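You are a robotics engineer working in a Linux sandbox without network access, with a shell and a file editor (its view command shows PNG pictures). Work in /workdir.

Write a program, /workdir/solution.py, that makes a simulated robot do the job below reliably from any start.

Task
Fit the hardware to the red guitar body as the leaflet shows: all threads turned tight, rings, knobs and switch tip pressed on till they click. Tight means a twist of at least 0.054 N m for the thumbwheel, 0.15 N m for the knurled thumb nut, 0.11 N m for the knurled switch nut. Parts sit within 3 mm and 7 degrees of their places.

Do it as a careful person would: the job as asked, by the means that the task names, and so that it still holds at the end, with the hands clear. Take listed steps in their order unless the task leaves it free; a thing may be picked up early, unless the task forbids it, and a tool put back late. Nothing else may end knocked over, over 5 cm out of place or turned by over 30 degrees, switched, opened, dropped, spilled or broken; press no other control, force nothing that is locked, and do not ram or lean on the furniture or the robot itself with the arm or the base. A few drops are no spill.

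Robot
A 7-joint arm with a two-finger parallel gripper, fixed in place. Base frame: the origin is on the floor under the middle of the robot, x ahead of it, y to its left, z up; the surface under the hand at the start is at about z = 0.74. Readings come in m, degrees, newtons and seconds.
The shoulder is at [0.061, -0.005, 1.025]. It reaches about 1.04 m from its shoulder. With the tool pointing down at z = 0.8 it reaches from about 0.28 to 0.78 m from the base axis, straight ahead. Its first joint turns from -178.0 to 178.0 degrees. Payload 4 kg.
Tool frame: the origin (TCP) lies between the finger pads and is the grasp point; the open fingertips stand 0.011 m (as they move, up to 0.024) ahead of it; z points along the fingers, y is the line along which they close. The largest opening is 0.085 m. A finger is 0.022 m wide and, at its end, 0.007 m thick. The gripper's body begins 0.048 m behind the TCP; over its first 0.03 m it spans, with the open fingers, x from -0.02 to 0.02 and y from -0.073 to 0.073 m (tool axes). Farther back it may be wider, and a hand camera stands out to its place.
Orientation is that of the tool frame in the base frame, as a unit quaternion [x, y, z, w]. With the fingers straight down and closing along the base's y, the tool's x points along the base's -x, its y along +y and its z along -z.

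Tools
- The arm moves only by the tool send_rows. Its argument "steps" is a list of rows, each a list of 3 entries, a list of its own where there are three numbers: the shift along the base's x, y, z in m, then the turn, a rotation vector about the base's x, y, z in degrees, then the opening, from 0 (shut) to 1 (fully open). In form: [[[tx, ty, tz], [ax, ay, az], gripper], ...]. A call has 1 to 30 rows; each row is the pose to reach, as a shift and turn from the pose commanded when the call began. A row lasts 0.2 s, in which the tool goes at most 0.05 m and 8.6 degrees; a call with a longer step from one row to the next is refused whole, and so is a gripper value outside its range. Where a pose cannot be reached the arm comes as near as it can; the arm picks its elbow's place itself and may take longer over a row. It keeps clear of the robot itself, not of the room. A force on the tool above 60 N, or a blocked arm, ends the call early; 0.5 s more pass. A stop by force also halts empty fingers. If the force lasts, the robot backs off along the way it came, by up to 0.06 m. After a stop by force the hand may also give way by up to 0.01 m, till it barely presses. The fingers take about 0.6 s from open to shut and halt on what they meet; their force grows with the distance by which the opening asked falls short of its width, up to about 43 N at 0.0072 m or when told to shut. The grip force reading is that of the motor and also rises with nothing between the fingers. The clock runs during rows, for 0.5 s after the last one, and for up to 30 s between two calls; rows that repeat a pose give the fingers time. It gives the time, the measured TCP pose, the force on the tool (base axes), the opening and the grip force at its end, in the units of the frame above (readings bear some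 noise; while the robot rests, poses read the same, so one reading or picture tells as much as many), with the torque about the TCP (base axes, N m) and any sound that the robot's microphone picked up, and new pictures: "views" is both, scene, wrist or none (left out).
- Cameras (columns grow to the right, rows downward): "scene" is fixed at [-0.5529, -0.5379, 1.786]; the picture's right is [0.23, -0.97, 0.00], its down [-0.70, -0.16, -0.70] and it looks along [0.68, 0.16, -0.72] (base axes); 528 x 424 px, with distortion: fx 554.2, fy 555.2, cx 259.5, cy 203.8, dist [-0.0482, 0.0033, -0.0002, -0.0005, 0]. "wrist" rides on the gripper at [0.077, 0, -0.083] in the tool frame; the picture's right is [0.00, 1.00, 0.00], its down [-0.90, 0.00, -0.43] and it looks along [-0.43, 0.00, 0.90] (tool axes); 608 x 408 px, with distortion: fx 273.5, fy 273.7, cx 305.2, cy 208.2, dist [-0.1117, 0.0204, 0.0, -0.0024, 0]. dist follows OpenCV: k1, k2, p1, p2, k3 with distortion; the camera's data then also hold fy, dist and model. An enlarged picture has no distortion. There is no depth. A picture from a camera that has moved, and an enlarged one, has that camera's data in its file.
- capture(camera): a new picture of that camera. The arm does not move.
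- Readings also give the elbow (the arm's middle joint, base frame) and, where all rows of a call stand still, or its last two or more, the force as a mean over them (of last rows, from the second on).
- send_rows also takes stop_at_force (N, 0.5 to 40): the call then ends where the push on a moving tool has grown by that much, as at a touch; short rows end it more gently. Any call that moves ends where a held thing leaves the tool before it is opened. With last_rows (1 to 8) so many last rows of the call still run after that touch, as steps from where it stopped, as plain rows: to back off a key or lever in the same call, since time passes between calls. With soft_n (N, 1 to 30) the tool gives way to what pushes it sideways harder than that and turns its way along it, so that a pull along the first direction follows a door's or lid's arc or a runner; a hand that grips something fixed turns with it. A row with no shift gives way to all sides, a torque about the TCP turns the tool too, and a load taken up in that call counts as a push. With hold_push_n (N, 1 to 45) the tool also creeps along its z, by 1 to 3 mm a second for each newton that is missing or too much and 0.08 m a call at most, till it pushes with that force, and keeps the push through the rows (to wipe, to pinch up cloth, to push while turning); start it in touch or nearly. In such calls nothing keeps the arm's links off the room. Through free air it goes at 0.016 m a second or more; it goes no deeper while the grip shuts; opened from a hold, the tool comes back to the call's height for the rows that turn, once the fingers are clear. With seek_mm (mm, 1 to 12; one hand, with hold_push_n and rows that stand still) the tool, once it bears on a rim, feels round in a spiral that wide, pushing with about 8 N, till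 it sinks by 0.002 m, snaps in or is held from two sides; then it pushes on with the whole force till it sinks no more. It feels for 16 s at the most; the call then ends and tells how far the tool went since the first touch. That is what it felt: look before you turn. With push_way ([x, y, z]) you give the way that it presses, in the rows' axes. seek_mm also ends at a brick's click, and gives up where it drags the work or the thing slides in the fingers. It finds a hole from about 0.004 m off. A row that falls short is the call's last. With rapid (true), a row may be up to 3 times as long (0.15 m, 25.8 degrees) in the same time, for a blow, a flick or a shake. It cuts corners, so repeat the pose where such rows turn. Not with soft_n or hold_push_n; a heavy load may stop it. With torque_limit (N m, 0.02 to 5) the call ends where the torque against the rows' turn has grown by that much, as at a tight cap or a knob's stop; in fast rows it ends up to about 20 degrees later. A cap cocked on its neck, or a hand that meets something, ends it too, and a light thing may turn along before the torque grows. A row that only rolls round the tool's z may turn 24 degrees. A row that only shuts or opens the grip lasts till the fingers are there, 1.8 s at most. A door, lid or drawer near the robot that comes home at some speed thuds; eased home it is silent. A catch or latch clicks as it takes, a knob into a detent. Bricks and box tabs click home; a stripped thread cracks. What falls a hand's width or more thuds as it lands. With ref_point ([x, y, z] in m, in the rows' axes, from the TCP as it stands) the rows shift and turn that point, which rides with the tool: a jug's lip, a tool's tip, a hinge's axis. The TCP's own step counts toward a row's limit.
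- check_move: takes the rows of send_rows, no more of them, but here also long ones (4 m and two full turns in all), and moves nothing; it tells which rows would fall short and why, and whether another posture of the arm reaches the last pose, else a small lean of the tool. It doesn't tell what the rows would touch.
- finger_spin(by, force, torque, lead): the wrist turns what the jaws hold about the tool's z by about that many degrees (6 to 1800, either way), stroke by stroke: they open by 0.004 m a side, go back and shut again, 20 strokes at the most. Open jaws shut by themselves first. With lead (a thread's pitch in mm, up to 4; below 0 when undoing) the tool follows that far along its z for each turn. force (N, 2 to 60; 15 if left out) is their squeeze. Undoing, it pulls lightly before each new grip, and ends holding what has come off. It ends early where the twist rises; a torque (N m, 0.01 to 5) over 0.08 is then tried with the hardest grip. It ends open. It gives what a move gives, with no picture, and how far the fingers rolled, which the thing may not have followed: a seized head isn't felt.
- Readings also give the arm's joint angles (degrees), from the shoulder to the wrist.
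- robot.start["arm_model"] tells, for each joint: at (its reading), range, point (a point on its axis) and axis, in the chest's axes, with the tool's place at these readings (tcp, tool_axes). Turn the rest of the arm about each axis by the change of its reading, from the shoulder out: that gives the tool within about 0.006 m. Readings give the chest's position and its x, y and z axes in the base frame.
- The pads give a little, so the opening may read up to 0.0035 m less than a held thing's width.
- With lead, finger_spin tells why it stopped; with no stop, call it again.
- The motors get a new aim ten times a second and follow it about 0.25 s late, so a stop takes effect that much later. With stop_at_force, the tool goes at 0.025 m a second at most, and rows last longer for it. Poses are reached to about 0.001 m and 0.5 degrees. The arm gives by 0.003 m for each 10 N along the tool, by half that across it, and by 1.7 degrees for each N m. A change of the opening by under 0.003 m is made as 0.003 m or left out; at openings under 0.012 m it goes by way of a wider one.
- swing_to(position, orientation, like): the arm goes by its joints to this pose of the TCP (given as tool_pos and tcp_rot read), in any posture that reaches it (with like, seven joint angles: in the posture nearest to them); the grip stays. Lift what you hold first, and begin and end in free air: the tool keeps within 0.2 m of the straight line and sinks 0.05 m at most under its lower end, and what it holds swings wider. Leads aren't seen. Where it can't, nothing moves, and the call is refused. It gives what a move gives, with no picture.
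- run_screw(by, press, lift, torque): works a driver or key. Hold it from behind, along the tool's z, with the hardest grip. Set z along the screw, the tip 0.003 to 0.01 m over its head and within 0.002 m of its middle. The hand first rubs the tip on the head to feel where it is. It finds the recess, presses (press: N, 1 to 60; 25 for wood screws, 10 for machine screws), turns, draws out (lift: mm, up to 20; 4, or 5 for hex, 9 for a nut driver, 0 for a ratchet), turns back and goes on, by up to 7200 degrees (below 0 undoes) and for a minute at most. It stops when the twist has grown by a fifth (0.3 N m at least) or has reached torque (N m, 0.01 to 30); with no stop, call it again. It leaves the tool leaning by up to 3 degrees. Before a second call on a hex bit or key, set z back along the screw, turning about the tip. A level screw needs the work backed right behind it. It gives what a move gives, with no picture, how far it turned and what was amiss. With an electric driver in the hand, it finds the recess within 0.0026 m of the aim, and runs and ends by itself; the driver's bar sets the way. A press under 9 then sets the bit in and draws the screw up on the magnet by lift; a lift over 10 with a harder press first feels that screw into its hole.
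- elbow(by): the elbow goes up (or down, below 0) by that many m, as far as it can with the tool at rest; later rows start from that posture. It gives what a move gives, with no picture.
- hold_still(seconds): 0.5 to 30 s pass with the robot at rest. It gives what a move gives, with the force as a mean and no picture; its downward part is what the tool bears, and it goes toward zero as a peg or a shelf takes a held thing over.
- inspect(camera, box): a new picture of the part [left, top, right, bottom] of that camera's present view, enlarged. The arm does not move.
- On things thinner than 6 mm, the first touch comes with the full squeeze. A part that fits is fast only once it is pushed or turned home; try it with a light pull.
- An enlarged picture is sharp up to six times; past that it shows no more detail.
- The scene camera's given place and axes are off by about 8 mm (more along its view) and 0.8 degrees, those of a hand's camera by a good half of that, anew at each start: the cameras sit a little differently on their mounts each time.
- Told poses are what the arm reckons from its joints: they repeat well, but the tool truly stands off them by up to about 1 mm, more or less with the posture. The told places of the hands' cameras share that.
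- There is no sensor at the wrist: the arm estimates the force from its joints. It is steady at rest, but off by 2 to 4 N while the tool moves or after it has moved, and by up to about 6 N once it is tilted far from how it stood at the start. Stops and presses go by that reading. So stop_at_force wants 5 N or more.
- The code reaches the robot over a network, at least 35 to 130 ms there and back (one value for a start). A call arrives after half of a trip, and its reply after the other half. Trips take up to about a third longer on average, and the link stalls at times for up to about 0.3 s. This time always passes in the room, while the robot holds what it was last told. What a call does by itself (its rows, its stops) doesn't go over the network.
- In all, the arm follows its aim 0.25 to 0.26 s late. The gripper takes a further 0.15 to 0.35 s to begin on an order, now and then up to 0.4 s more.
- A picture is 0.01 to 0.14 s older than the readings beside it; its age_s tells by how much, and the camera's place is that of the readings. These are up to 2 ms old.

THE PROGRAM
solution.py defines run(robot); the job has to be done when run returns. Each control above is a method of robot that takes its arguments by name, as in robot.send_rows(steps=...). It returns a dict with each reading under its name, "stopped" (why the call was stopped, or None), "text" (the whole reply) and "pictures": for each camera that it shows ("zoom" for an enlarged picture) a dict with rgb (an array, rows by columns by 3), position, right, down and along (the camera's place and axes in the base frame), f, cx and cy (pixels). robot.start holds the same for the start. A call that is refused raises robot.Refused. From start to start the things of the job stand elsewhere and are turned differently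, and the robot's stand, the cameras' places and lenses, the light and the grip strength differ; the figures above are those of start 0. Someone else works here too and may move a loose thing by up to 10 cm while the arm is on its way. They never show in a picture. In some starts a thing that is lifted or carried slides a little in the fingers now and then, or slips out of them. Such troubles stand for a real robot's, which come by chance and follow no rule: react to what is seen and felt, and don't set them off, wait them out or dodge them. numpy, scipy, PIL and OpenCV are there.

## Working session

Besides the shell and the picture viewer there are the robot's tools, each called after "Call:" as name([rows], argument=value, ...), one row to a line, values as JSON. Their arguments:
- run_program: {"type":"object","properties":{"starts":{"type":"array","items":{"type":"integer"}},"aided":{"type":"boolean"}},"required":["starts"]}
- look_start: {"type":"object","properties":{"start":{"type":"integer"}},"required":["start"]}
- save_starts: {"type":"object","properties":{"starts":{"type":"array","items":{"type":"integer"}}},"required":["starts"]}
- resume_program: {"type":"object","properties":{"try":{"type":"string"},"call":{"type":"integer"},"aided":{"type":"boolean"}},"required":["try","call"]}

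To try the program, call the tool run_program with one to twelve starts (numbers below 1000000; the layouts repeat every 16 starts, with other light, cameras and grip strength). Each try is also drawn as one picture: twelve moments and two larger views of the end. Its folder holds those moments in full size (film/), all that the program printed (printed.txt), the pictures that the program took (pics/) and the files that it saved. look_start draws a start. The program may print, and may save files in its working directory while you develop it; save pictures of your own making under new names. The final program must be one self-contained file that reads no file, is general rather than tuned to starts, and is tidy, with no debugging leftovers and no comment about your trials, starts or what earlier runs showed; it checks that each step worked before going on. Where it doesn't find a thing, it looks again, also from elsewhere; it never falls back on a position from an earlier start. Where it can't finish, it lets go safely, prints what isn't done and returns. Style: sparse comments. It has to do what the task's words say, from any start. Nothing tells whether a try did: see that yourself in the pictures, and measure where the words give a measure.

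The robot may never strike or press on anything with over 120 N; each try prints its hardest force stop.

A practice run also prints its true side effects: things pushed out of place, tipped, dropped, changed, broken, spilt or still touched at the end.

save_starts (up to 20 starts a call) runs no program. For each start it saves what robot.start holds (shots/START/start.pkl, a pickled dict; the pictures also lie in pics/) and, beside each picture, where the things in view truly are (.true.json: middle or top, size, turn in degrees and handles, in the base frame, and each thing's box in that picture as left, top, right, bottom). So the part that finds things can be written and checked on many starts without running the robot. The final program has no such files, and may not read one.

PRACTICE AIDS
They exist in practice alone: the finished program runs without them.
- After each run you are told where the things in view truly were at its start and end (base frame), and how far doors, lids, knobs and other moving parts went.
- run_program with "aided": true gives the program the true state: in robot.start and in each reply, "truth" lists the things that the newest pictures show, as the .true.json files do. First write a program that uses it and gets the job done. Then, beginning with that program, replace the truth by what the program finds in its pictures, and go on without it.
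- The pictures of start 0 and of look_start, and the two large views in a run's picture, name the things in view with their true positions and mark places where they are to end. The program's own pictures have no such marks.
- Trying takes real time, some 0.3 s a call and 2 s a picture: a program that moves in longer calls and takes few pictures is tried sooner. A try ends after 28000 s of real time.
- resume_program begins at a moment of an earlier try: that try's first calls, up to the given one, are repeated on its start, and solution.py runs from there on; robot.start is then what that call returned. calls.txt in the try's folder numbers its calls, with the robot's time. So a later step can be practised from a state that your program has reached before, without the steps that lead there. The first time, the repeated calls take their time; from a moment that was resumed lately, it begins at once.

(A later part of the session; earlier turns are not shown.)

```bash
cd /workdir && cat src/45_find.py src/47_hunt.py src/50_room.py
```

```text
# ---------------------------------------------------------------- finding parts

class Part:
    """A thing of some kind, where it was last seen; sided where its two like faces have been told apart."""

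    def __init__(self, kind, pose, views=(), likeness=1.0):
        self.kind, self.pose, self.views, self.misses, self.hinders, self.sided = kind, pose, [], 0, [], False
        if views:
            self.score = (likeness + support(views, kind.shape, pose)) / 2
            self.colour = colour_of(views, kind, pose)

    @property
    def middle(self):
        return carried(self.pose, UP * self.kind.height / 2)

    @property
    def on_body(self):
        return self.middle[2] > TABLE_Z + 0.025

    def at(self, pose):
        twin = copy(self)
        twin.pose = pose
        return twin

    def gap_to(self, other):
        """The distance between the two parts' outlines as seen from above."""
        a, b = (carried(part.pose, part.kind.corners)[:, :2] for part in (self, other))
        hull = cv2.convexHull(np.float32((a[:, None] - b).reshape(-1, 2) / MM))
        return -cv2.pointPolygonTest(hull, (0, 0), True) * MM

    def clashes(self, other):
        """Whether the two sightings cannot both be true."""
        kinds = {self.kind, other.kind}
        if len(kinds) > 1 and (kinds & set(RESTS) or RING in kinds and not kinds & {PAD, PICKUP}):
            return False
        small, large = sorted((self, other), key=lambda part: part.kind.radius)
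        outline = carried(large.pose, large.kind.corners)[:, :2] / MM
        inside = cv2.pointPolygonTest(cv2.convexHull(np.float32(outline)), tuple(small.middle[:2] / MM), True)
        return inside > -0.2 * small.kind.width / MM


def mosaic_edges(views, points):
    field = np.zeros(points.shape[:2], np.complex64)
    for view in views:
        rgb, seen = view.rectified(points)
        if seen.any():
            edges = edge_field(rgb, seen, soft=5)
            field = np.where(np.abs(edges) > np.abs(field), edges, field)
    return field


def colour_of(views, kind, pose):
    """Median colour of a part's upper side."""
    scale = {RING: (0.9, 0.91, 1), TIP: (0.5, 0.5, 0.5)}.get(kind, (0.82, 0.82, 1))
    points = carried(pose, kind.shape.solids[0].upper * scale)
    colours = np.vstack([rgb[seen] for rgb, seen in (view.rectified(points) for view in views)])
    return np.median(colours, 0) if len(colours) else np.full(3, np.nan)


def candidates(views, kind, region, half, count):
    """Likely poses of a kind lying within half (x, y) of a level frame on the surface."""
    step = np.clip(kind.radius / 18, 0.0006, 0.0016)
    points, tangents = kind.shape.edges(carried(inverse(kind.lying), 10 * UP))
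    points, tangents = carried(kind.lying, points), tangents @ kind.lying[:3, :3].T
    z = 0.006 if kind is TIP else kind.shape.solids[0].z1 * MM
    face = (np.abs(points[:, 2] - z) < (0.01 if kind is TIP else 0.001)) & (np.abs(tangents[:, 2]) < 0.7)
    period = 180 if kind in RESTS else 360 if kind is TIP else kind.period
    yaws = np.arange(0, period or 1, np.degrees(1.6 * step / kind.radius))
    radius = int(kind.radius / step) + 3
    templates = [edge_template(carried(about(2, a), points[face]), carried(about(2, a), tangents[face]), step, radius)
                 for a in yaws]
    xs, ys = (np.arange(-h - kind.radius, h + kind.radius, step) for h in half)
    field = mosaic_edges(views, carried(region, grid(xs, ys, z + kind.perch)))
    best, turn = np.full(field.shape, -1.0), np.zeros(field.shape)
    for yaw, score in zip(yaws, correlate(field, templates)):
        turn[score > best] = yaw
        best = np.maximum(best, score)
    found = []
    while len(found) < count and best.max() > 0.4:
        row, col = divmod(best.argmax(), len(xs))
        pose = region @ level([xs[col], ys[row], kind.perch], turn[row, col]) @ kind.lying
        if kind.tint is None or kind.tint(colour_of(views, kind, pose)):
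            found.append((best.max(), pose))
        cv2.circle(best, (int(col), int(row)), int(0.008 / step), -1.0, -1)
    return found


def fit_part(views, kind, pose, floor, leeway):
    """Fits a loose part: flat on the floor or on a rest, unless a tilted pose does better by the leeway."""
    pose = kind.plain(pose)
    lying = kind.postures[posture(pose)]
    axes = kind.middle @ frame(rot=lying[:3, :3].T)
    centre = pose @ axes
    turn = min(8.0, np.degrees(0.001 / kind.radius)) if kind.period or posture(pose) == 1 else 0
    snug = (1, 1, 0.25, 0.1, 0.1, turn)
    lowest = min(floor, carried(pose, kind.corners)[:, 2].min()) - 0.001

    def flat(z, yaw=0):
        return level(np.r_[centre[:2, 3], floor + z], heading(centre[:3, 0]) + yaw) @ lying

    def rated(start, spread, bonus):
        fit = refine(views, kind.shape, start, spread, axes)
        sunk = max(0.0, lowest - carried(fit, kind.corners)[:, 2].min())
        return support(views, kind.shape, fit) + bonus - 0.1 * sunk / MM, fit
    fits = [rated(flat(z), snug, leeway - z) for z in ((0, 0.0013, 0.008) if kind.perch else (0,))]
    if kind in RESTS or kind is TIP:
        fits.append(rated(flat(0, 180), snug, leeway))
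    if kind not in RESTS and max(merit for merit, _ in fits) < 0.97:
        fits.append(rated(pose, (1, 1, 2, 3, 3, turn), 0))
        for a in np.arange(6 * (kind in (WHEEL, WASHER))) * np.pi / 3:
            tipped = nudge(np.radians(25 if kind is WHEEL else 12) * np.r_[0, 0, 0, np.cos(a), np.sin(a), 0])
            fits.append(rated(flat(0.004) @ axes @ tipped @ inverse(axes), (0.7, 0.7, 1, 5, 5, 0), 0))
    return kind.plain(max(fits, key=lambda fit: fit[0])[1])


def sightings(views, kinds, region, half, leeway=0.3):
    found = []
    for kind in kinds:
        for likeness, pose in candidates(views, kind, region, half, kind.count + 1):
            if likeness > 0.45:
                found.append(Part(kind, fit_part(views, kind, pose, region[2, 3], leeway), views, likeness))
    return found


def sifted(found, known=()):
    """The best sightings that agree with each other, with what is known and with the number of each kind."""
    kept = list(known)
    for part in sorted(found, key=lambda p: -p.score):
        have = sum(other.kind is part.kind for other in kept)
        if part.score > 0.6 and have < part.kind.count and not any(part.clashes(other) for other in kept):
            kept.append(part)
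    return kept[len(known):]


# ---------------------------------------------------------------- finding a part that has tumbled

def attitudes(kind):
    """Ways in which a part can be tipped against a line of sight, and how likely they are."""
    rolls = range(-45, 46, 15) if kind is GUARD else range(0, 91 if kind.reversible else 181, 15)
    pitches = range(-42, 43, 14) if kind.period else (0,)
    return [(about(0, pitch) @ about(1, roll) @ inverse(kind.middle), 1 - 0.004 * abs(pitch))
            for roll, pitch in product(rolls, pitches)]


def distinct(kind, poses, count):
    """The first few poses that differ from each other."""
    ends = [(0, 0, 0), (0, 0, kind.height)] + [(0, y * kind.length / 2, 0) for y in (-1, 1) if kind.period]
    kept = []
    for pose in poses:
        marks = carried(pose, ends)
        if all(np.linalg.norm(marks[:, None] - other, axis=2).min(1).max() > 0.003 + kind.radius / 10
               or pose[:3, 2] @ known[:3, 2] < 0.95 for known, other in kept):
            kept.append((pose, marks))
            if len(kept) == count:
                break
    return [pose for pose, _ in kept]


class Hunt:
    """Searches a view from above for a part in any attitude, among known parts."""

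    def __init__(self, view, kind, relief, known):
        self.view, self.kind, self.relief, self.eye = view, kind, relief, view.camera[:3, 3]
        self.turn, self.full = np.degrees(0.001 / kind.radius), len(kind.shape.edges(UP)[0])
        self.familiar = np.zeros(view.clear.shape, np.uint8)
        scenery = [(BODY_FEATURES, relief.body, 1), (BODY_LINES, relief.body, 2), (TABLE_LINES, relief.table, 2)]
        for shape, pose, margin in scenery + [(part.kind.shape, part.pose, 1) for part in known]:
            radius = round(margin * MM * view.f / (self.eye[2] - pose[2, 3]))
            for u, v in np.clip(view.project(self.edges(shape, pose)), -99, 9999).round().astype(int).tolist():
                cv2.circle(self.familiar, (u, v), radius, 1, -1)

    def edges(self, shape, pose):
        return carried(pose, shape.edges(carried(inverse(pose), self.eye))[0])

    def explained(self, points):
        i = np.clip(self.view.project(points).round(), 0, self.view.size - 1).astype(int)
        return self.familiar[i[..., 1], i[..., 0]]

    def strange_edges(self, points):
        rgb, seen = self.view.rectified(points)
        strength = np.hypot(*(np.linalg.norm(cv2.Sobel(rgb, cv2.CV_32F, *d), axis=2) for d in ((1, 0), (0, 1))))
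        crest = strength / (cv2.dilate(strength, np.ones((3, 3))) + 1e-6)
        return edge_field(rgb, seen, soft=5) * np.sqrt(crest) * (1 - 0.75 * self.explained(points))

    def tinted(self, pose):
        """Whether the colours inside a pose's outline could be the part's."""
        kind = self.kind
        scale = (0.9, 0.91, 1) if kind is RING else (0.8, 0.8, 0.6)
        rgb, seen = self.view.rectified(carried(pose, kind.shape.solids[0].upper[::3] * scale))
        if not seen.any() or np.mean(red(rgb[seen].T)) > 0.3:
            return False
        return kind.tint is None or kind.tint(np.median(rgb[seen], 0))

    def glimpses(self, centre, half):
        """Rough poses within half of a point, the likeliest first."""
        kind = self.kind
        ground = self.relief.heights(grid(*(c + np.linspace(-half, half, 25) for c in centre[:2])), 0)
        heights = np.array([np.percentile(ground, 97) + 0.012 + kind.radius / 3, ground.min() + 0.003])
        facing = frame(self.eye, rotation(arc(UP, unit(self.eye - centre))))
        near, far = (self.eye[2] - heights) / facing[2, 2]
        depths = np.linspace(near, far, int(2 + (far - near) / min(0.025, 0.0007 / kind.radius)))
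        step = np.clip(kind.radius / 16, 0.0006, 0.0018)
        radius, inner = int(1.1 * np.hypot(kind.radius, kind.height / 2) / step) + 3, int(half / step)
        n = fft.next_fast_len(2 * (inner + radius) + 1)
        span = (np.arange(n) - inner - radius) * step
        planes = [facing @ frame(-depth * UP) for depth in depths]
        spectra = fft.fft2(np.complex64([self.strange_edges(carried(plane, grid(span, span))) for plane in planes]))
        peaks = []
        for attitude, odds in attitudes(kind):
            points, tangents = kind.shape.edges(carried(inverse(attitude), UP * depths.mean()))
            points, tangents = carried(attitude, points), tangents @ attitude[:3, :3].T
            broadside = np.abs(tangents[:, 2]) < 0.85
            points, tangents = (points / (1 - points[:, 2:] / depths.mean()))[broadside], tangents[broadside]
            for yaw in np.arange(0, 360, np.degrees(1.8 * step / kind.radius) if kind.period else 12):
                turn = about(2, yaw)
                template = edge_template(carried(turn, points), carried(turn, tangents), step, radius)
                scores = fft.ifft2(spectra * np.conj(fft.fft2(template, (n, n)))).real
                scores = scores[:, :2 * inner + 1, :2 * inner + 1]
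                i, row, col = np.unravel_index(scores.argmax(), scores.shape)
                pose = planes[i] @ frame(np.r_[col - inner, row - inner, 0] * step) @ turn @ attitude
                peaks.append((scores.max() * odds * len(points) ** 0.3, pose))
        return (pose for _, pose in sorted(peaks, key=lambda peak: -peak[0]) if self.tinted(pose))

    def merit(self, views, pose, weight=1.0):
        """The evidence of a pose's edges, less where it is buried, afloat or on known edges."""
        kind, slack = self.kind, 0.004 if len(views) > 1 else 0.015
        corners, edges = carried(pose, kind.corners), self.edges(kind.shape, pose)
        buried = np.mean(self.relief.heights(corners, 0) - corners[:, 2] > slack)
        afloat = max(0.0, -self.relief.depth(carried(pose, kind.inside), 3) - slack)
        borrowed = max(0.0, self.explained(edges).mean() - 0.45)
        hits = edge_hits(views, kind.shape, pose, 1.5)
        share = min(len(hits) / len(views) / self.full, 1.3) ** weight
        return 0.35 + (hits.mean() - 0.35) * share - 0.5 * buried - 20 * afloat - borrowed if len(hits) > 15 else 0.0

    def grounded(self, pose):
        """Poses flat on the ground that the view could take for this one."""
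        kind, middle = self.kind, carried(pose, UP * self.kind.height / 2)
        if kind.period:
            yaw = heading(pose[:3, 1]) - 90
        else:
            yaw = heading(pose[:3, 2])
        floors = np.percentile(self.relief.heights(carried(pose, kind.inside), 0), (30, 80), method="lower")
        for floor, lying, turn in product(set(floors.round(3)), kind.postures[:3 - kind.reversible], (0, 180)):
            if not turn or posture(lying) == 1 and not kind.reversible or kind.period == 360:
                z = floor + (lying @ kind.middle)[2, 3]
                spot = self.eye + (middle - self.eye) * (z - self.eye[2]) / (middle[2] - self.eye[2])
                yield level(np.r_[spot[:2], floor], yaw + turn) @ lying

    def narrowed(self, views, poses, spread, count):
        """The best few of the poses, fitted with a spread along and across the line of sight."""
        def fitted(pose):
            sight = rotation(arc(UP, unit(self.eye - pose[:3, 3])))
            return refine(views, self.kind.shape, pose, spread, self.kind.middle @ frame(rot=pose[:3, :3].T @ sight))
        return distinct(self.kind, sorted(map(fitted, poses), key=lambda pose: -self.merit(views, pose)), count)

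    def suspects(self, centre, half):
        """Groups of likely poses, one for each spot that is worth a closer look."""
        poses = distinct(self.kind, self.glimpses(centre, half), 40)
        poses = self.narrowed([self.view], poses, (0.7, 0.7, 4, 5, 5, self.turn), 20)
        while poses and self.merit([self.view], poses[0], 0.3) > 0.5:
            close = [np.linalg.norm((pose - poses[0])[:2, 3]) < 0.025 for pose in poses]
            yield [pose for pose, near in zip(poses, close) if near]
            poses = [pose for pose, near in zip(poses, close) if not near]

    def confirmed(self, poses, side_views):
        """The part in the pose that views from the side bear out best."""
        views = [self.view] + side_views
        flat = distinct(self.kind, [flat for pose in poses[:4] for flat in self.grounded(pose)], 16)
        poses = (self.narrowed(views, poses, (0.7, 0.7, 6, 3, 3, self.turn / 2), 5)
                 + self.narrowed(views, flat, (2, 2, 1, 1, 1, self.turn), 3))
        pose, = self.narrowed(views, poses, (1, 1, 1.5, 6, 6, self.turn), 1)
        centre, back = pose @ self.kind.middle, inverse(self.kind.middle)
        poses = [centre @ about(1, roll) @ back for roll in range(0, 360, 30 if self.kind in (BRIDGE, TAILPIECE) else 180)]
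        for count in (3, 1):
            poses = self.narrowed(views, poses, (1, 1, 1, 6, 6, self.turn), count) + [pose]
        pose = max(poses, key=lambda pose: self.merit(views, pose))
        part = Part(self.kind, self.kind.plain(pose), views)
        part.views, part.score = views, self.merit(views, pose, 0.3) * self.tinted(pose)
        return part


# ---------------------------------------------------------------- free room

def filled(corners, n=7):
    """Points on the surface of a box given by its eight corners."""
    w = np.c_[np.linspace(1, 0, n), np.linspace(0, 1, n)]
    points = np.einsum("ia,jb,kc,abcd->ijkd", w, w, w, corners.reshape(2, 2, 2, 3))
    shell = np.ones((n, n, n), bool)
    shell[1:-1, 1:-1, 1:-1] = False
    return points[shell]


HAND_BODY = np.vstack([filled(box(*limits) * MM) for limits in [
    ((-36, 36), (-45, 45), (-170, -85)), ((-42, 42), (-42, 42), (-330, -170)),
    ((38, 100), (-16, 16), (-127, -83)), ((38, 82), (-48, 48), (-167, -146)), ((-57, -34), (-20, 20), (-123, -83))]])


@lru_cache(None)
def hand_points(*openings):
    """Points on the fingers' ends, and on the rest of the hand, in the tool frame."""
    pieces = [[filled(piece) for piece in finger_boxes(opening)] for opening in openings]
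    return np.vstack([p for each in pieces for p in each[:6]]), np.vstack(pieces[-1][6:] + [HAND_BODY])


LEAFLET_FOOT, LEAFLET_LEAN, LEAFLET_HEIGHT, WALL = 0.173, np.radians(30), 0.27, 0.382


class Relief:
    """The heights of all that stands on the table, on a millimetre grid."""
    CORNER = np.array([-650, -400])

    def __init__(self, table, leaflet, body, fitted, loose=()):
        self.table, self.body, self.back, self.leaflet = table, body, inverse(table), leaflet
        self.z = np.full((900, 1300), TABLE_Z - 0.01, np.float32)
        for surface in (TABLE, MAT):
            self.stand(carried(table, along(*surface, 3)[0]))
        self.stand(carried(table, box(leaflet, (LEAFLET_FOOT - 0.006, WALL), (0, 0.02))))
        outline = self.cells(carried(body, along(BODY_OUTLINE, 0, 3)[0]))
        cv2.fillPoly(self.z, [outline], body[2, 3])
        cv2.polylines(self.z, [outline], True, body[2, 3], 2)
        for rim, z in [NECK_POCKET] + [(rim, -CAVITY_DEPTH) for rim, _ in RIMS.values()]:
            cv2.fillPoly(self.z, [self.cells(carried(body, along(rim, 0, 1)[0]))], body[2, 3] + z * MM)
        for solid in BODY_FEATURES.solids:
            self.stand(carried(body, solid.corners))
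        for part in [*fitted, *loose]:
            pose = lifted(part.pose, 0.0025 * (part in loose and part.kind not in RESTS))
            hole = carried(pose, RING.shape.marks[0][0]) if part.kind is RING else None
            for solid in part.kind.shape.solids:
                self.stand(carried(pose, solid.corners), hole)
        self.grown = {}

    def cells(self, points):
        return np.round(carried(self.back, points)[..., :2] / MM - self.CORNER).astype(np.int32)

    def stand(self, corners, hole=None):
        mask = cv2.fillConvexPoly(np.zeros(self.z.shape, np.uint8), cv2.convexHull(self.cells(corners)), 1)
        if hole is not None:
            cv2.fillConvexPoly(mask, cv2.convexHull(self.cells(hole)), 0)
        np.maximum(self.z, np.float32(corners[:, 2].max()), out=self.z, where=mask > 0)

    def heights(self, points, margin):
        """The greatest height within margin (mm) of each point."""
        if margin not in self.grown:
            kernel = cv2.getStructuringElement(cv2.MORPH_ELLIPSE if margin < 10 else cv2.MORPH_RECT,
                                               (2 * margin + 1,) * 2)
            self.grown[margin] = cv2.dilate(self.z, kernel)
        cells = np.clip(self.cells(points), 0, np.array(self.z.shape[::-1]) - 1)
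        return self.grown[margin][cells[..., 1], cells[..., 0]]

    def depth(self, points, margin):
        return (self.heights(points, margin) - points[:, 2]).max()

    def intrusion(self, tool, openings, margin=1):
        """By how much the tool would have to rise to be clear."""
        ends, others = hand_points(*(round(opening, 3) for opening in openings))
        return max(self.depth(carried(tool, ends), margin), self.depth(carried(tool, others), 2 * margin + 1) + 0.003)

    def gap(self, tool, opening, load=np.zeros((0, 3))):
        """How far the hand and its load keep from the leaflet and the wall behind it."""
        points = np.vstack(hand_points(round(opening, 3)) + (load,))
        x, y, z = carried(self.back @ tool, points).T
        before = (LEAFLET_FOOT - y) * np.cos(LEAFLET_LEAN) + z * np.sin(LEAFLET_LEAN)
        board = np.max([self.leaflet[0] - x, x - self.leaflet[1], before, -before - 0.04, z - LEAFLET_HEIGHT], axis=0)
        return min(board.min(), WALL - y.max())


def leaflet_sides(views, table):
    """Where the leaflet's stand ends to the left and right, along the body."""
    sides = []
    for xs in (np.arange(-0.3, -0.16, MM), np.arange(0.27, 0.13, -MM)):
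        field = mosaic_edges(views, carried(table, grid(xs, np.arange(0.19, 0.31, MM))))
        lines = np.flatnonzero(np.percentile(ndimage.maximum_filter1d(field.real, 3), 25, axis=0) > 0.6)
        sides.append(xs[lines[0] if len(lines) else 0])
    return sides
```

```bash
cd /workdir && cat src/70_grips.py src/35_kinds.py
```

```text
# ---------------------------------------------------------------- grips

class Hold:
    """Two opposite faces to pinch (mm): their distance, top, and how far down the pads should and must reach.

    From a final hold the part can be fitted, with the fingers up to slant degrees off its axis.
    """

    def __init__(self, width, top, bite, least, way=None, at=(0, 0), final=True, slant=0):
        self.width, self.top, self.bite, self.least = np.multiply([width, top, bite, least], MM)
        self.way, self.at, self.final, self.slant = way, np.r_[at, 0] * MM, final, slant


def spread_along(width, top, bite, least, *offsets):
    return [Hold(width, top, bite, least, 0, (0, y), final=False) for y in (0, *offsets, *np.negative(offsets))]


HOLDS = {
    WHEEL: [Hold(18, 5, 5.5, 2.8)],
    THUMB_NUT: [Hold(21, 10, 7.5, 4)],
    SWITCH_NUT: [Hold(19, 6.5, 5.5, 3.5)],
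    WASHER: [Hold(36, 2, 6, 1.4, slant=40)],
    KNOB: [Hold(25, 13, 10.5, 6)],
    TIP: [Hold(9.2, 13.6, 10, 7)],
    PAD: [Hold(37.5, 8, 6, 5, 0), Hold(69.5, 8, 6.5, 5, 90, final=False)] + spread_along(37.5, 8, 7, 5, 18),
    PICKUP: [Hold(38, 21.5, 8.2, 7, 0), Hold(70, 21.5, 16, 8, 90, final=False)] + spread_along(38, 21.5, 16, 8, 15),
    RING: [Hold(48, 7, 5.5, 4.5, 0)] + spread_along(48, 7, 6, 3, 24)
    + [Hold(8.3, 7, 6, 3, 90, (0, y), final=False) for y in (-39.7, 39.7)],
    TAILPIECE: [Hold(18.4, 14.5, 12.5, 10, 0), Hold(58.2, 14.5, 6, 5, 90, final=False)]
    + spread_along(18.4, 14.5, 13, 9, 16),
    BRIDGE: [Hold(12, 10, 8, 5, 0)] + spread_along(12, 10, 9, 5, 20, 34),
    GUARD: [Hold(45.5, 2.5, 6, 1.8, 80, (22, -0.8), slant=40), Hold(45.5, 2.5, 6, 1.8, 85, (0, 2), final=False),
            Hold(41, 2.5, 6, 1.8, 85, (-20, 4), final=False)],
}
TUMBLED_HOLDS = {
    (TIP, 1): [Hold(9.2, 9, 8.5, 7, 90, (1, 0), slant=38), Hold(9.2, 9, 8.5, 7, 90, (-1, 0), final=False),
               Hold(17, 9, 8.5, 7, 0, final=False)],
    (RING, 2): spread_along(48, 7, 6, 3, 24),
    (TAILPIECE, 1): spread_along(14.5, 18.4, 13, 6, 16) + [Hold(58.2, 18.4, 14, 6, 90, (6, 0), final=False)]
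    + [Hold(7.8, 18.4, 14, 9, 0, (-3.4, y), final=False) for y in (-43, 43)],
    (TAILPIECE, 2): spread_along(18.4, 14.5, 9, 5, 16, 30, 43),
    (BRIDGE, 1): spread_along(12, 11.9, 10, 5, 18, 36),
    (BRIDGE, 2): spread_along(12, 12.8, 9.5, 5, 18, 36),
}
LEANS = (0, 10, 20, 30, 38, 46, 54, 60, 64, -15, -30)
Grip = namedtuple("Grip", "tool held width opening bite risk cost final")


def holds_of(part):
    kind, lies = part.kind, posture(part.pose)
    if (kind, lies) in TUMBLED_HOLDS:
        return TUMBLED_HOLDS[kind, lies]
    if lies == 0:
        return HOLDS[kind]
    width, length, height = kind.width / MM, kind.length / MM, kind.height / MM
    if lies == 2:
        return [Hold(length, height, height - 1.5, height / 2, 90 if kind.period else None, final=False)]
    x = np.clip(12 - height / 2, 1, height / 2 + 3)
    return [Hold(length, width, min(width - 1.5, width / 2 + 10), width / 2 + 2.5, 90, (at, 0), final=False)
            for at in (x, -x)]


def toppling(kind, held, lying):
    """The tool's pose from which a part too long for the jaws, if held by its +y end, falls into a posture."""
    for turn in (0, 180) if kind in (TAILPIECE, BRIDGE) else ():
        tool = kind.tipped(lying) @ inverse(held @ about(2, turn))
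        if tool[2, 2] < -0.42 and carried(tool, 0.018 * UP)[1] > kind.length / 2 - 0.011:
            return tool


def regrips(kind, held, width):
    """How often a part so held must be laid down and taken again, a quarter turn each time."""
    points = np.vstack(hand_points(round(width, 3)))
    for count, lying in enumerate(kind.preferred):
        tool = lying @ inverse(held)
        if tool[2, 2] < -0.42 and carried(tool, points)[:, 2].min() > 0.0005 - kind.fall(lying):
            return count + 1
        if toppling(kind, held, lying) is not None:
            return count + 1.2
    return len(kind.preferred)


def pinch(base, hold, yaw, lean, roll=0, slide=0.0):
    """The tool pose that puts the pads' lowest corners as far down the hold as they should go."""
    T = pointing((0, 0, 0), yaw, lean)
    slope = np.tan(np.radians(abs(lean) + 0.01))
    side = np.copysign(1, lean)
    corner = carried(T, [-0.011 * side, 0, fingertip(hold.width)])
    back = side * min(0.011 * np.cos(np.radians(lean)), 0.0015 * (1 / slope - slope))
    ahead = about(2, yaw)[:3, 0]
    T[:3, 3] = -corner - (back + slide) * ahead
    return base @ frame(hold.at + UP * (hold.top - hold.bite), rotation(ahead * np.radians(roll))) @ T


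def stances(hold, outward, awkward):
    """Yaws and leans of the tool for a hold, with the skew, roll and slide that make a grip awkward."""
    if hold.way is None:
        yaws, skews, rolls = outward + np.arange(-150, 151, 5 if awkward else 10), [0], [0, 11, -11]
    else:
        yaws, skews, rolls = (hold.way + 90, hold.way - 90), [0, 13, -13, 25, -25, 35, -35], [0, 11, -11, 22, -22, 33, -33]
    if not awkward:
        return product(yaws, LEANS, [0], [0], [0])
    rolls = rolls if hold.top > hold.width / 3 else [0]
    return [*product(yaws, LEANS, skews, rolls, [0]), *product(yaws, (0, 10), skews, rolls, (-0.007, 0.007))]


def grips(part, relief, hand, awkward=False):
    """The ways to take hold of a part where it lies, the best first; awkward ones only if there are no others."""
    kind, down = part.kind, about(0, 180)
    base = part.pose @ inverse(kind.postures[posture(part.pose)])
    outward = hand.bearing(part.middle)
    found = []
    for hold in holds_of(part):
        for yaw, lean, skew, roll, slide in stances(hold, outward - heading(base[:3, 0]), awkward):
            span = hold.width / np.cos(np.radians(skew)) + 0.022 * np.tan(np.radians(abs(skew)))
            span += hold.top * np.sin(np.radians(abs(roll)))
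            tool = pinch(base, hold, yaw + skew, lean, roll, slide)
            if (span > FULL_OPENING - 0.005 or tilt_of(tool) > 65 or abs(tool[2, 1]) > (0.55 if awkward else 0.3)
                    or not hand.joints(lifted(tool, 0.01))):
                continue
            for gap, margin, penalty in ((0.011, 3, 0), (0.008, 2, 1), (0.005, 1, 3)):
                opening = min(span + gap, FULL_OPENING)
                rise = max(0.0, relief.intrusion(tool, (hold.width, opening), margin) + 0.0004)
                bite = hold.bite - rise
                if bite >= hold.least and relief.gap(tool, opening) > (4 * margin - 2) * MM:
                    risk = penalty + 3 * awkward + 4 * (rise / max(hold.bite - hold.least, 0.002)) ** 2
                    # Upright pads ride up on an edge that they barely reach; their corners catch it.
                    ideal = abs(abs(lean) - 25) / 4 if bite < 0.0028 else tilt_of(tool) / 20
                    cost = (risk + ideal + rise / hold.bite + 8 * abs(tool[2, 1]) + (abs(skew) + abs(roll) / 2) / 6
                            + 40 * np.linalg.norm(hold.at) + 200 * abs(slide)
                            + abs(wrapped(heading(tool[:3, 0]) - outward)) / 120)
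                    held = inverse(lifted(pinch(base, hold, yaw, lean, 0, slide), rise)) @ part.pose
                    held = down @ kind.plain(down @ held, (down @ held)[:3, 2] if part.sided else UP)
                    final = hold.final and not (skew or roll) and -held[2, 2] > np.cos(np.radians(hold.slant + 0.5))
                    cost += 0 if final else 7 * regrips(kind, held, hold.width)
                    found.append(Grip(lifted(tool, rise), held, hold.width, opening, bite, risk, cost, final))
                    break
    if found or awkward:
        return sorted(found, key=lambda grip: grip.cost)
    return grips(part, relief, hand, awkward=True)


def drags(part, relief, floor, hand):
    """Tool poses with the shut fingertips on a part, and shifts that slide it toward open ground, the best first."""
    kind, points = part.kind, carried(part.pose, part.kind.inside)

    def overlap(shift):
        return np.sum(relief.heights(points + shift, 0) - points[:, 2] > 0.002)

    def crowding(shift):
        uneven = [np.abs(relief.heights(points + shift, margin) - floor).clip(0, 0.01).mean() for margin in (0, 7, 15, 25)]
        return np.dot(uneven, (3, 1, 1, 1))
    lengths = [0.011] if posture(part.pose) == 1 and not kind.period else [0.011, 0.022, 0.036]
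    shifts = [np.r_[way, 0] for length in lengths for way in circle(2 * length, n=18)]
    shifts = [shift for shift in shifts if max(overlap(shift * s) for s in np.linspace(0.1, 1, 10)) <= overlap(0)]
    top = part.middle + UP * (kind.postures[posture(part.pose)] @ kind.middle)[2, 3]
    dx, dy = np.add((6.5, 3), kind.width / MM / 4)
    tools = [pinch(level(top, hand.bearing(top) + yaw), Hold(0, 0, 0, 0, at=at), 0, lean) for lean, at, yaw in product(
        (0, 12, -12, 25, -25), product((0, dx, -dx), (0, dy, -dy)), sorted(range(-150, 151, 15), key=abs))]

    def free(T):
        return hand.joints(lifted(T, 0.01)) and relief.intrusion(T, [0]) < -0.001 and relief.gap(T, 0) > 0.008
    tools = [tool for tool in tools if free(tool)]
    for shift in sorted(shifts, key=crowding):
        for tool in tools:
            if all(free(frame(shift * s) @ tool) for s in (1, 0.67, 0.33)):
                yield tool, shift
                break


def disc(diameter, height, hole):
    return Shape([Solid(circle(diameter), 0, height, step=0.8)], [(circle(hole), height)], 0.8, [(circle(hole), 0)])


def holes(diameter, places, z):
    return [(circle(diameter, *at), z) for at in places]


GUARD_OUTLINE = np.array([
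    (-59, 10), (-56.4, 2.9), (-50.7, -4.7), (-43.6, -10), (-34.3, -13.6), (-22.1, -16.4), (0, -20.4), (20.7, -23.6),
    (37.9, -25.3), (49.3, -25.3), (55.7, -22.9), (59.6, -17.9), (59.4, -10.7), (56.4, -1.4), (50.7, 7.9),
    (43.9, 16.1), (33.6, 20.1), (17.9, 23.1), (0, 24.4), (-22, 24.4), (-42.1, 23.1), (-53.6, 20.7), (-59.6, 16.7)])
GUARD_HOLES = [(-43.8, 12.4), (4.2, -10.6), (44.2, 4.4)]
POLES = [(x, y) for x in (-9, 9) for y in (-25, -15, -5, 5, 15, 25)]
SADDLES = [rounded(5.1, 8.3, 0.5, 0, y) for y in np.arange(-2.5, 3) * 10.5]


def rest(a, b, pegs):
    """A dark plate with stepped pegs."""
    solids = [Solid(rounded(a, b, 0.1), 0, 1.3, foot=False)]
    for x, y, shoulder, pin in pegs:
        solids += [Solid(circle(shoulder, x, y), 1.3, 8, foot=False), Solid(circle(pin, x, y), 8, 13, foot=False)]
    return Shape(solids)


def blue(rgb):
    return rgb[2] > 1.45 * rgb[0]


def red(rgb):
    return (rgb[0] > 1.3 * rgb[1]) & (rgb[1] - rgb[2] < 0.2 * (rgb[0] - rgb[2]))


def orange(rgb):
    return rgb[0] > 1.2 * rgb[1] and rgb[0] > 1.9 * rgb[2]


def golden(rgb):
    return rgb[0] > 1.5 * rgb[2]


def neutral(rgb):
    return not blue(rgb) and not golden(rgb)


def dark(rgb):
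    return neutral(rgb) and rgb.mean() < 135


def pale(rgb):
    return neutral(rgb) and rgb.mean() > 120


class Kind:
    """A sort of thing. Period is the turn after which it looks the same, 0 where it is round."""

    def __init__(self, name, count, shape, period, tint=None, perch=0, reversible=False, lies=0):
        self.name, self.count, self.shape, self.period, self.tint = name, count, shape, period, tint
        self.perch, self.reversible = perch * MM, reversible
        self.corners = np.vstack([solid.corners for solid in shape.solids])
        self.inside = np.vstack([self.corners * (s, s, 1) for s in (1, 0.7, 0.4, 0.1)])
        self.height = self.corners[:, 2].max()
        self.width, self.length = sorted(np.ptp(self.corners[:, :2], axis=0))
        self.middle = frame(UP * self.height / 2)
        self.postures = [np.eye(4), self.resting((-1, 0, 0)), self.resting(-UP)]
        self.preferred = self.postures[lies:] + self.postures[:lies]
        self.lying = self.preferred[0]
        self.radius = np.linalg.norm(carried(self.lying, self.corners)[:, :2], axis=1).max()

    def resting(self, up):
        """Its pose on the ground over the origin with the given direction of its own upward."""
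        pose = frame(rot=rotation(arc(up, UP))) @ inverse(self.middle)
        return lifted(pose, -carried(pose, self.corners)[:, 2].min())

    def tipped(self, lying):
        """A pose from which it falls into a posture, over an edge along its length."""
        return self.resting((about(1, 32) @ lying)[2, :3])

    def fall(self, lying):
        """From how high it may be let fall into a posture."""
        return 0.008 if self.reversible and lying is self.lying else 0.005

    def turned_over(self, pose):
        return pose @ self.middle @ about(1, 180) @ inverse(self.middle)

    def plain(self, pose, top=UP):
        """The one of a pose's look-alikes that faces toward top if it can, and has its -x side above its +x side."""
        if self.reversible and pose[:3, 2] @ top < 0:
            pose = self.turned_over(pose)
        turn = heading(-pose[2])
        return pose @ about(2, turn - wrapped(turn, self.period) if self.period else turn)


WHEEL = Kind("thumbwheel", 2, disc(17.8, 5, 4.6), 0, perch=4, reversible=True)
THUMB_NUT = Kind("thumb nut", 2, disc(20.8, 10, 8.6), 0, reversible=True)
SWITCH_NUT = Kind("switch nut", 1, disc(18.8, 6.5, 12.6), 0, reversible=True)
WASHER = Kind("switch washer", 1, disc(36, 2, 12.8), 0, pale, perch=6, reversible=True)
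KNOB = Kind("knob", 4, Shape([Solid(circle(24.85), 0, 12.9, 0.99, 0.8)], step=0.5, under=[(circle(6.6), 0)]), 0)
TIP = Kind("switch tip", 1, Shape([Solid(circle(9.3), 0, 14.4, step=0.6), Solid(circle(9.3), 14.4, 17.5, 0.57, 0.6, False)],
                                  step=0.6, under=[(circle(4.2), 0)]), 0, orange, lies=1)
PAD = Kind("pad", 2, Shape([Solid(rounded(37.2, 69.1, 3.5), 0.8, 7.8)]), 180, blue, reversible=True)
PICKUP = Kind("pickup", 2, Shape([Solid(rounded(37.7, 69.6, 4), 0.7, 21.5)], holes(4.6, POLES, 22.2), 2.0), 180, neutral)
RING = Kind("ring", 2, Shape([Solid(rounded(47.6, 87.7, 3.2), 0.3, 7)], [(rounded(39.2, 71.2, 3), 7)], 1.5,
                             [(rounded(39.2, 71.2, 3), 0.3)]), 180, pale, reversible=True)
# A ring is turned over by being stood askew on one end, from where it falls.
RING.preferred[1:2] = [RING.resting(unit(np.array([0, end, 0.36]))) for end in (-1, 1)]
TAILPIECE = Kind("tailpiece", 1, Shape(
    [Solid(rounded(18.4, 103, 9.1), 0, 7.6), Solid(rounded(15.5, 57, 2), 7.6, 14.5, foot=False, top=False)],
    holes(9.1, [(0, -41), (0, 41)], 7.6), 0.7, holes(9.1, [(0, -41), (0, 41)], 0)), 180)
BRIDGE = Kind("bridge", 1, Shape(
    [Solid(rounded(11.9, 87.2, 5.9), 0, 10)] + [Solid(saddle, 10, 12.8, foot=False) for saddle in SADDLES],
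    holes(5, [(0, -37), (0, 37)], 10), 0.6, holes(5, [(0, -37), (0, 37)], 0)), 180)
GUARD = Kind("pickguard", 1, Shape([Solid(GUARD_OUTLINE, 0.6, 2.5)], holes(5, GUARD_HOLES, 2.5), 0.5), 360, pale, 8)
KINDS = [GUARD, RING, PICKUP, PAD, TAILPIECE, BRIDGE, WASHER, THUMB_NUT, SWITCH_NUT, WHEEL, KNOB, TIP]
RESTS = [Kind("strip", 2, rest(23.8, 73.5, [(0, 24.7, 14, 7), (0, -25.3, 10.6, 3)]), 360, dark),
         Kind("plate", 1, rest(78.5, 73.5, [(-27.3, -15, 19, 11), (27, -24.8, 16, 11), (20.4, 24.7, 8.6, 3)]),
              360, dark)]
```

```bash
cd /workdir && cat runs/038_start64/printed.txt | cut -c1-200 | head -70; cat dev/off.py; cat dev/e10.py; cat dev/e14.py; cat dev/devtools.py
```

```text
Setback: the arm was held up on its way (stopped in row 8: the held thing left the tool; the commanded pose is now the measured one).
Also, the switch nut has slipped out of the fingers.
Setback: the switch nut is not where it was.
Setback: the switch nut had to be dragged to a better place.
Setback: the switch nut cannot be gripped where it seems to lie.
Setback: the switch nut cannot be gripped where it seems to lie.
Setback: the switch nut is not where it was.
Setback: the switch nut cannot be gripped where it seems to lie.
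Setback: the switch nut is not where it was.
Setback: the switch nut cannot be gripped where it seems to lie.
Setback: the switch nut is not where it was.
Setback: the switch nut cannot be gripped where it seems to lie.
Setback: the switch nut cannot be gripped where it seems to lie.
Setback: the switch nut cannot be gripped where it seems to lie.
Setback: the switch nut is not where it was.
Setback: the switch nut is not where it was.
Setback: the switch nut is not where it was.
Setback: the switch nut cannot be gripped where it seems to lie.
Setback: the switch nut cannot be gripped where it seems to lie.
Setback: the switch nut is not where it was.
Setback: the switch nut cannot be gripped where it seems to lie.
Setback: the switch nut is not where it was.
Setback: the switch nut cannot be gripped where it seems to lie.
Setback: the switch nut is not where it was.
Setback: the switch nut is not where it was.
Setback: the switch nut cannot be gripped where it seems to lie.
Setback: the switch nut is not where it was.
Setback: the switch nut is not where it was.
Setback: the switch nut cannot be gripped where it seems to lie.
Setback: the switch nut is not where it was.
Setback: the switch nut cannot be gripped where it seems to lie.
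Giving up: too many setbacks in a row.
Not fitted: switch nut, thumb nut, thumb nut, pad, pad, black pickup, silver pickup, ring, ring, pickguard, bridge, switch tip, black knob, black knob, gold knob, gold knob
import glob,pickle,time,sys,os
exec(''.join(open(f).read() for f in sorted(glob.glob('/workdir/src/*.py'))))
np.set_printoptions(precision=2,suppress=True,linewidth=170)
class Lazy(dict):
    def __missing__(e,k):
        if k!='view': raise KeyError(k)
        p=dict(e['pic'])
        if 'jpg' in p: p['rgb']=cv2.imdecode(np.frombuffer(p['jpg'],np.uint8),1)
        return View(p,e['camera'],e['tool'],e['opening'])
def loadrun(d):
    D=pickle.load(open(d+'/log.pkl','rb'));D['log']=[Lazy(e) for e in D['log']]
    return D
def survey_dir(s): return sorted(d for n in('008','009','010') for d in glob.glob(f'/workdir/runs/{n}_start{s}'))[-1]
def sheet(ims,cols,out,sc=1):
    H=max(i.shape[0] for i in ims);W=max(i.shape[1] for i in ims);rows=(len(ims)+cols-1)//cols
    o=np.zeros((H*rows,W*cols,3),np.uint8)
    for k,i in enumerate(ims): o[k//cols*H:k//cols*H+i.shape[0],k%cols*W:k%cols*W+i.shape[1]]=np.clip(i,0,255)
    if sc!=1: o=cv2.resize(o,None,fx=sc,fy=sc,interpolation=cv2.INTER_AREA)
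    cv2.imwrite(out,o[:,:,::-1])
def overlay(view,items,colour=(0,255,0)):
    im=np.ascontiguousarray(view.rgb).copy()
    for shape,pose in items:
        p,_=shape.edges(carried(inverse(pose),view.camera[:3,3]));uv=view.project(carried(pose,p))
        for u in uv[view.shows(uv)]: cv2.circle(im,tuple(int(a) for a in np.round(u*16)),10,colour,-1,cv2.LINE_AA,4)
    return im
class FakeRobot:
    Refused=KeyError
    def __init__(s,S):
        s.start=dict(S['reply']);s.start['arm_model']=S['arm_model'];s.start['pictures']=dict(wrist=dict(S['lens'],rgb=np.zeros((408,608,3),np.uint8)))
    def check_move(s,**k): return dict(text='')
def parts_of(S):
    K={k.name:k for k in KINDS+RESTS}
    def mk(n,P,c,s):
        p=Part(K[n],P,[]);p.colour,p.score=c,s;return p
    return [[mk(*a) for a in S['parts'][g]] for g in('loose','fitted','held')]
def fitter(d,c):
    S=pickle.load(open(f'/workdir/runs/{d}/state_{c}.pkl','rb'));f=Fitter(FakeRobot(S))
    f.body,f.table,f.hand.mount,f.leaflet,f.hand.order=S['body'],S['table'],S['mount'],S['leaflet'],S['order']
    f.loose,f.fitted,held=parts_of(S);f.held=held[0] if held else None
    return f
def put(f,T,w=None):
    f.hand.reply['tool_pos']=T[:3,3].tolist();f.hand.reply['tcp_rot']=Rotation.from_matrix(T[:3,:3]).as_quat().tolist()
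    if w is not None: f.hand.reply['grip_width']=w
def rel(b,P):
    Q=inverse(b)@P;return f"{(Q[:3,3]*1e3).round(1)} z{Q[:3,2]} y{Q[:3,1]}"
_rough=rough_body
def rough_body(v):
    r=_rough(v);print('rough',round(float(r[0]),2));return r
_loc=locate_body
def locate_body(*a,**k):
    r=_loc(*a,**k);print('loc',round(float(r[0]),2),end=' ');return r
_cal=calibrate
def calibrate(*a):
    r=_cal(*a);print('cal',round(r[2]*1e3,2));return r
def run(robot):
    R=Traced(robot);f=Fitter(R);R.bench=f;hand=f.hand
    try:
        if 'STATE' in globals(): restore(f,STATE)
        else:
            f.persist(f.find_body);f.persist(f.survey);print([(p.kind.name,round(float(p.score),2)) for p in f.loose],f.leaflet,'MISSING',[k.name for k in f.missing]);mark(f,'surveyed')
        for job in JOBS[len(f.fitted):globals().get('LIMIT')]:
            print('=====',job.name,job.at)
            f.persist(f.fit,job);mark(f,'done')
    except Exception: _tb.print_exc(file=_sys.stdout)
    try:
        f.withdraw()
        for x in (-.11,.06):
            hand.order=.085;f.travel(hand.aimed(carried(f.body,[x,0,0]),.3,heading(f.body[:3,1]),15));hand.look(carried(f.body,box([x-.1,x+.1],[-.13,.13],[0])))
    except Exception: _tb.print_exc(file=_sys.stdout)
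    dump()
    print(' '*3000);print('FITTED',len(f.fitted))
PATIENCE=4600
ARM=[None,None,0]
_grasp=Fitter.grasp
def _g(s,part,grip):
    if ARM[1] is None: ARM[1]=np.random.default_rng(int(abs(s.robot.start['tool_pos'][0]*1e6)+abs(s.robot.start['tool_pos'][1]*1e4)+globals().get('SEED',0)))
    ARM[0]=None;_grasp(s,part,grip)
    if ARM[1].random()<globals().get('ODDS',.3) and s.hand.reply['clock']<3600: ARM[0]=int(ARM[1].integers(1,30))
Fitter.grasp=_g
_send=Hand.send
def _s(s,poses,openings=None,**o):
    f=s.robot.bench
    if ARM[0] is None or not f.held or o or openings: return _send(s,poses,openings,**o)
    if len(poses)<ARM[0]: ARM[0]-=len(poses);return _send(s,poses)
    k=ARM[0];ARM[0]=None;w=s.width;more=poses[k:k+1] or poses[k-1:k]
    _send(s,poses[:k]+more,[s.order]*max(0,k-2)+[min(w+.006,.085)]*min(3,k+1))
    if s.width<w+.003: _send(s,[s.pose]*2,[min(w+.006,.085)]*2)
    _send(s,[s.pose]*3);ARM[2]+=1
    print('DROP',f.held.kind.name,carried(inverse(f.table),s.pose[:3,3])*1e3,f"t={s.reply['clock']:.0f} w={s.width*1e3:.0f}")
    s.reply['stopped']='the held thing left the tool';return s.reply['stopped']
Hand.send=_s

import pickle, time as _time, traceback as _tb, sys as _sys
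LOG=[];VERBOSE=[1];CALLS=[0];FITS=[]
np.set_printoptions(precision=1,suppress=True,linewidth=200)
def keep(tag, view, **k):
    LOG.append(dict(tag=tag,call=CALLS[0],pic=dict(jpg=cv2.imencode('.jpg',np.ascontiguousarray(view.rgb),[cv2.IMWRITE_JPEG_QUALITY,92])[1].tobytes(),f=view.f,cx=view.centre[0],cy=view.centre[1],dist=view.k),camera=view.camera,tool=view.tool,opening=view.opening,**k))
def dump(**k):
    pickle.dump(dict(log=LOG,**k),open('log.pkl','wb'))
KNOWN={'clock','tool_pos','tcp_rot','wrist_force','torque','grip_width','grip_force','joint angles','elbow','chest position','chest axes','stopped','text','pictures','truth','arm_model','stops so far'}
class Traced:
    def __init__(s,r):
        s.r=r;s.start=r.start;s.Refused=r.Refused;s.bench=None
        if 'STATE' in globals():
            s.start=dict(r.start);s.start['arm_model']=STATE['arm_model'];CALLS[0]=STATE['call']
            s.start['pictures']=dict(wrist=dict(STATE['lens'],rgb=np.zeros((408,608,3),np.uint8)))
            if 'tool_pos' not in s.start: s.start.update(STATE['reply'])
    def __getattr__(s,n):
        f=getattr(s.r,n)
        def g(**k):
            r=f(**k);CALLS[0]+=1
            x={a:v for a,v in r.items() if a not in KNOWN and not a.startswith(('joints allow','stopped in','mean f')) and n!='elbow'}
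            if r.get('heard') and n in('inspect','check_move') or r.get('heard') not in(None,'snap','pop'): print('   SOUND',n,r.get('heard'),r['text'][:300])
            if n=='check_move':
                if 'every row' not in r['text']: print('   check',r['text'][:110])
            elif n not in('inspect','elbow') and (VERBOSE[0]>1 or VERBOSE[0] and (r.get('stopped') or x or n not in('send_rows','swing_to') or len(k)>1 and n=='send_rows' and 'torque_limit' not in k and k.get('stop_at_force')!=15)):
                b=s.bench.body if s.bench and s.bench.body is not None else np.eye(4)
                print(f"   #{CALLS[0]} {n[:4]} {' '.join(f'{a[:6]}={v}' for a,v in k.items() if a not in('steps','push_way','position','like','orientation'))} p{carried(inverse(b),r['tool_pos'])*1e3} F{np.array(r['wrist_force'])} w{r['grip_width']*1e3:.1f} j={r['joint angles'][5]:.0f},{r['joint angles'][6]:.0f}",(r['stopped'] or '').replace('stopped in ','').replace('the force on the tool changed by as much as was asked','touch').split(';')[0][:70],x or '')
            return r
        return g
def rel(b,P):
    Q=inverse(b)@P;return f"{Q[:3,3]*1e3} rot{np.degrees(rotvec(Q))}"
def state(f):
    return dict(call=CALLS[0],arm_model=f.robot.start['arm_model'],lens={k:v for k,v in f.hand.lens.items() if k!='rgb'},reply={k:v for k,v in f.hand.reply.items() if k not in('pictures','truth')},body=f.body,table=f.table,mount=f.hand.mount,leaflet=f.leaflet,order=f.hand.order,offsets=f.hand.offsets,
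      parts={g:[(p.kind.name,p.pose,getattr(p,'colour',None),getattr(p,'score',1)) for p in L if p] for g,L in(('loose',f.loose),('fitted',f.fitted),('held',[f.held]))})
def restore(f,S):
    K={k.name:k for k in KINDS+RESTS}
    f.body,f.hand.mount,f.leaflet,f.hand.order,f.hand.offsets=S['body'],S['mount'],S['leaflet'],S['order'],S['offsets']
    f.table=S.get('table',lifted(f.body,-BODY_HEIGHT))
    def mk(n,P,c,s):
        p=Part(K[n],P,[]);p.colour,p.score=c,s;return p
    f.loose,f.fitted,held=([mk(*a) for a in S['parts'][g]] for g in('loose','fitted','held'));f.held=held[0] if held else None
def mark(f,name):
    pickle.dump(state(f),open(f'state_{CALLS[0]}.pkl','wb'));print(f'== {name} at call {CALLS[0]} t={f.hand.reply["clock"]:.0f}')
_look=Hand.look
def _l(s,p):
    v=_look(s,p);keep('look',v,by=_sys._getframe(3).f_code.co_name);return v
Hand.look=_l
_support=support
def support(views,shape,pose):
    r=_support(views,shape,pose);FITS.append((r,pose));del FITS[:-4];return r
def _wrap(name,show,before=lambda s,a:None):
    g=getattr(Fitter,name)
    def h(s,*a,**k):
        b=before(s,a)
        try: r=g(s,*a,**k)
        except Setback:
            print(f' [{CALLS[0]}] {name} FAILED sup',[round(float(x),2) for x,_ in FITS[-2:]]);raise
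        print(f' [{CALLS[0]}] {name}',show(s,a,r,b));return r
    setattr(Fitter,name,h)
_wrap('watch',lambda s,a,r,b:f"{rel(s.table,a[0].pose)} sup {FITS[-1][0]:.2f}")
_wrap('approach',lambda s,a,r,b:f"{a[0].kind.name} final={r.final} risk={r.risk:.1f} cost={r.cost:.1f} tilt={tilt_of(r.tool):.0f} width={r.width*1e3:.0f} open={r.opening*1e3:.0f} held={r.held[:3,3]*1e3}")
_wrap('grasp',lambda s,a,r,b:f"w={s.hand.width*1e3:.1f} g={s.hand.reply['grip_force']:.0f}")
_wrap('set_aside',lambda s,a,r,b:rel(s.body,s.loose[-1].pose))
_wrap('check_body',lambda s,a,r,b:f'{rel(b,s.body)} seen {[(round(float(x),2),rel(b,P)) for x,P in FITS[-3:] if x==max(y for y,_ in FITS[-3:])][:1]}',lambda s,a:s.body)
PATIENCE=4200
_unflip=Hand.unflip
def _u(s):
    print(' UNFLIP',s.reply['joint angles']);_unflip(s);print(' ->',s.reply['joint angles'])
Hand.unflip=_u
for _n in('scan','hunt'): _wrap(_n,lambda s,a,r,b:f"{np.array(a[1:4])*[1e3,1e3,1]} found {[(p.kind.name,rel(s.table,p.pose),round(float(p.score),2)) for p in s.loose[b:]]}",lambda s,a:len(s.loose))
_wrap('sight_body',lambda s,a,r,b:f"{((inverse(b)@r)[:2,3]*1e3)} sup {FITS[-2][0]:.2f} {FITS[-1][0]:.2f}",lambda s,a:s.body)
_wrap('check_hold',lambda s,a,r,b:f"shift {(s.held.pose-b)[:3,3]*1e3} rot {np.degrees(rotvec(s.held.pose@inverse(b)))} sup {[round(float(x),2) for x,_ in FITS[-3:]]} w={s.hand.width*1e3:.1f}",lambda s,a:s.held.pose.copy())
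_wrap('insert',lambda s,a,r,b:'foot '+rel(r,s.hand.pose@s.held.pose))
_press=Hand.press
def _p(s,travel):
    v=VERBOSE[0];VERBOSE[0]=2;print(f' [{CALLS[0]}] press travel {travel*1e3:.1f}');_press(s,travel);VERBOSE[0]=v
Hand.press=_p
_wrap('hindrance',lambda s,a,r,b:r and r.kind.name)
_wrap('take_stock',lambda s,a,r,b:[k.name for k in s.missing])
_wrap('tamp',lambda s,a,r,b:r)
_wrap('tighten',lambda s,a,r,b:f'{r} calls {CALLS[0]-b}',lambda s,a:CALLS[0])
_wrap('sits',lambda s,a,r,b:f"{r} {rel(s.placed.pose,FITS[-1][1])} sup {FITS[-1][0]:.2f}")
_conf=Hunt.confirmed
def _c(s,poses,sv):
    p=_conf(s,poses,sv);print(f'   suspect n={len(poses)} top={s.merit([s.view],poses[0]):.2f} score={p.score:.2f} at {carried(s.relief.back,p.middle)*1e3} z.up={p.pose[2,2]:.2f}');return p
Hunt.confirmed=_c
```

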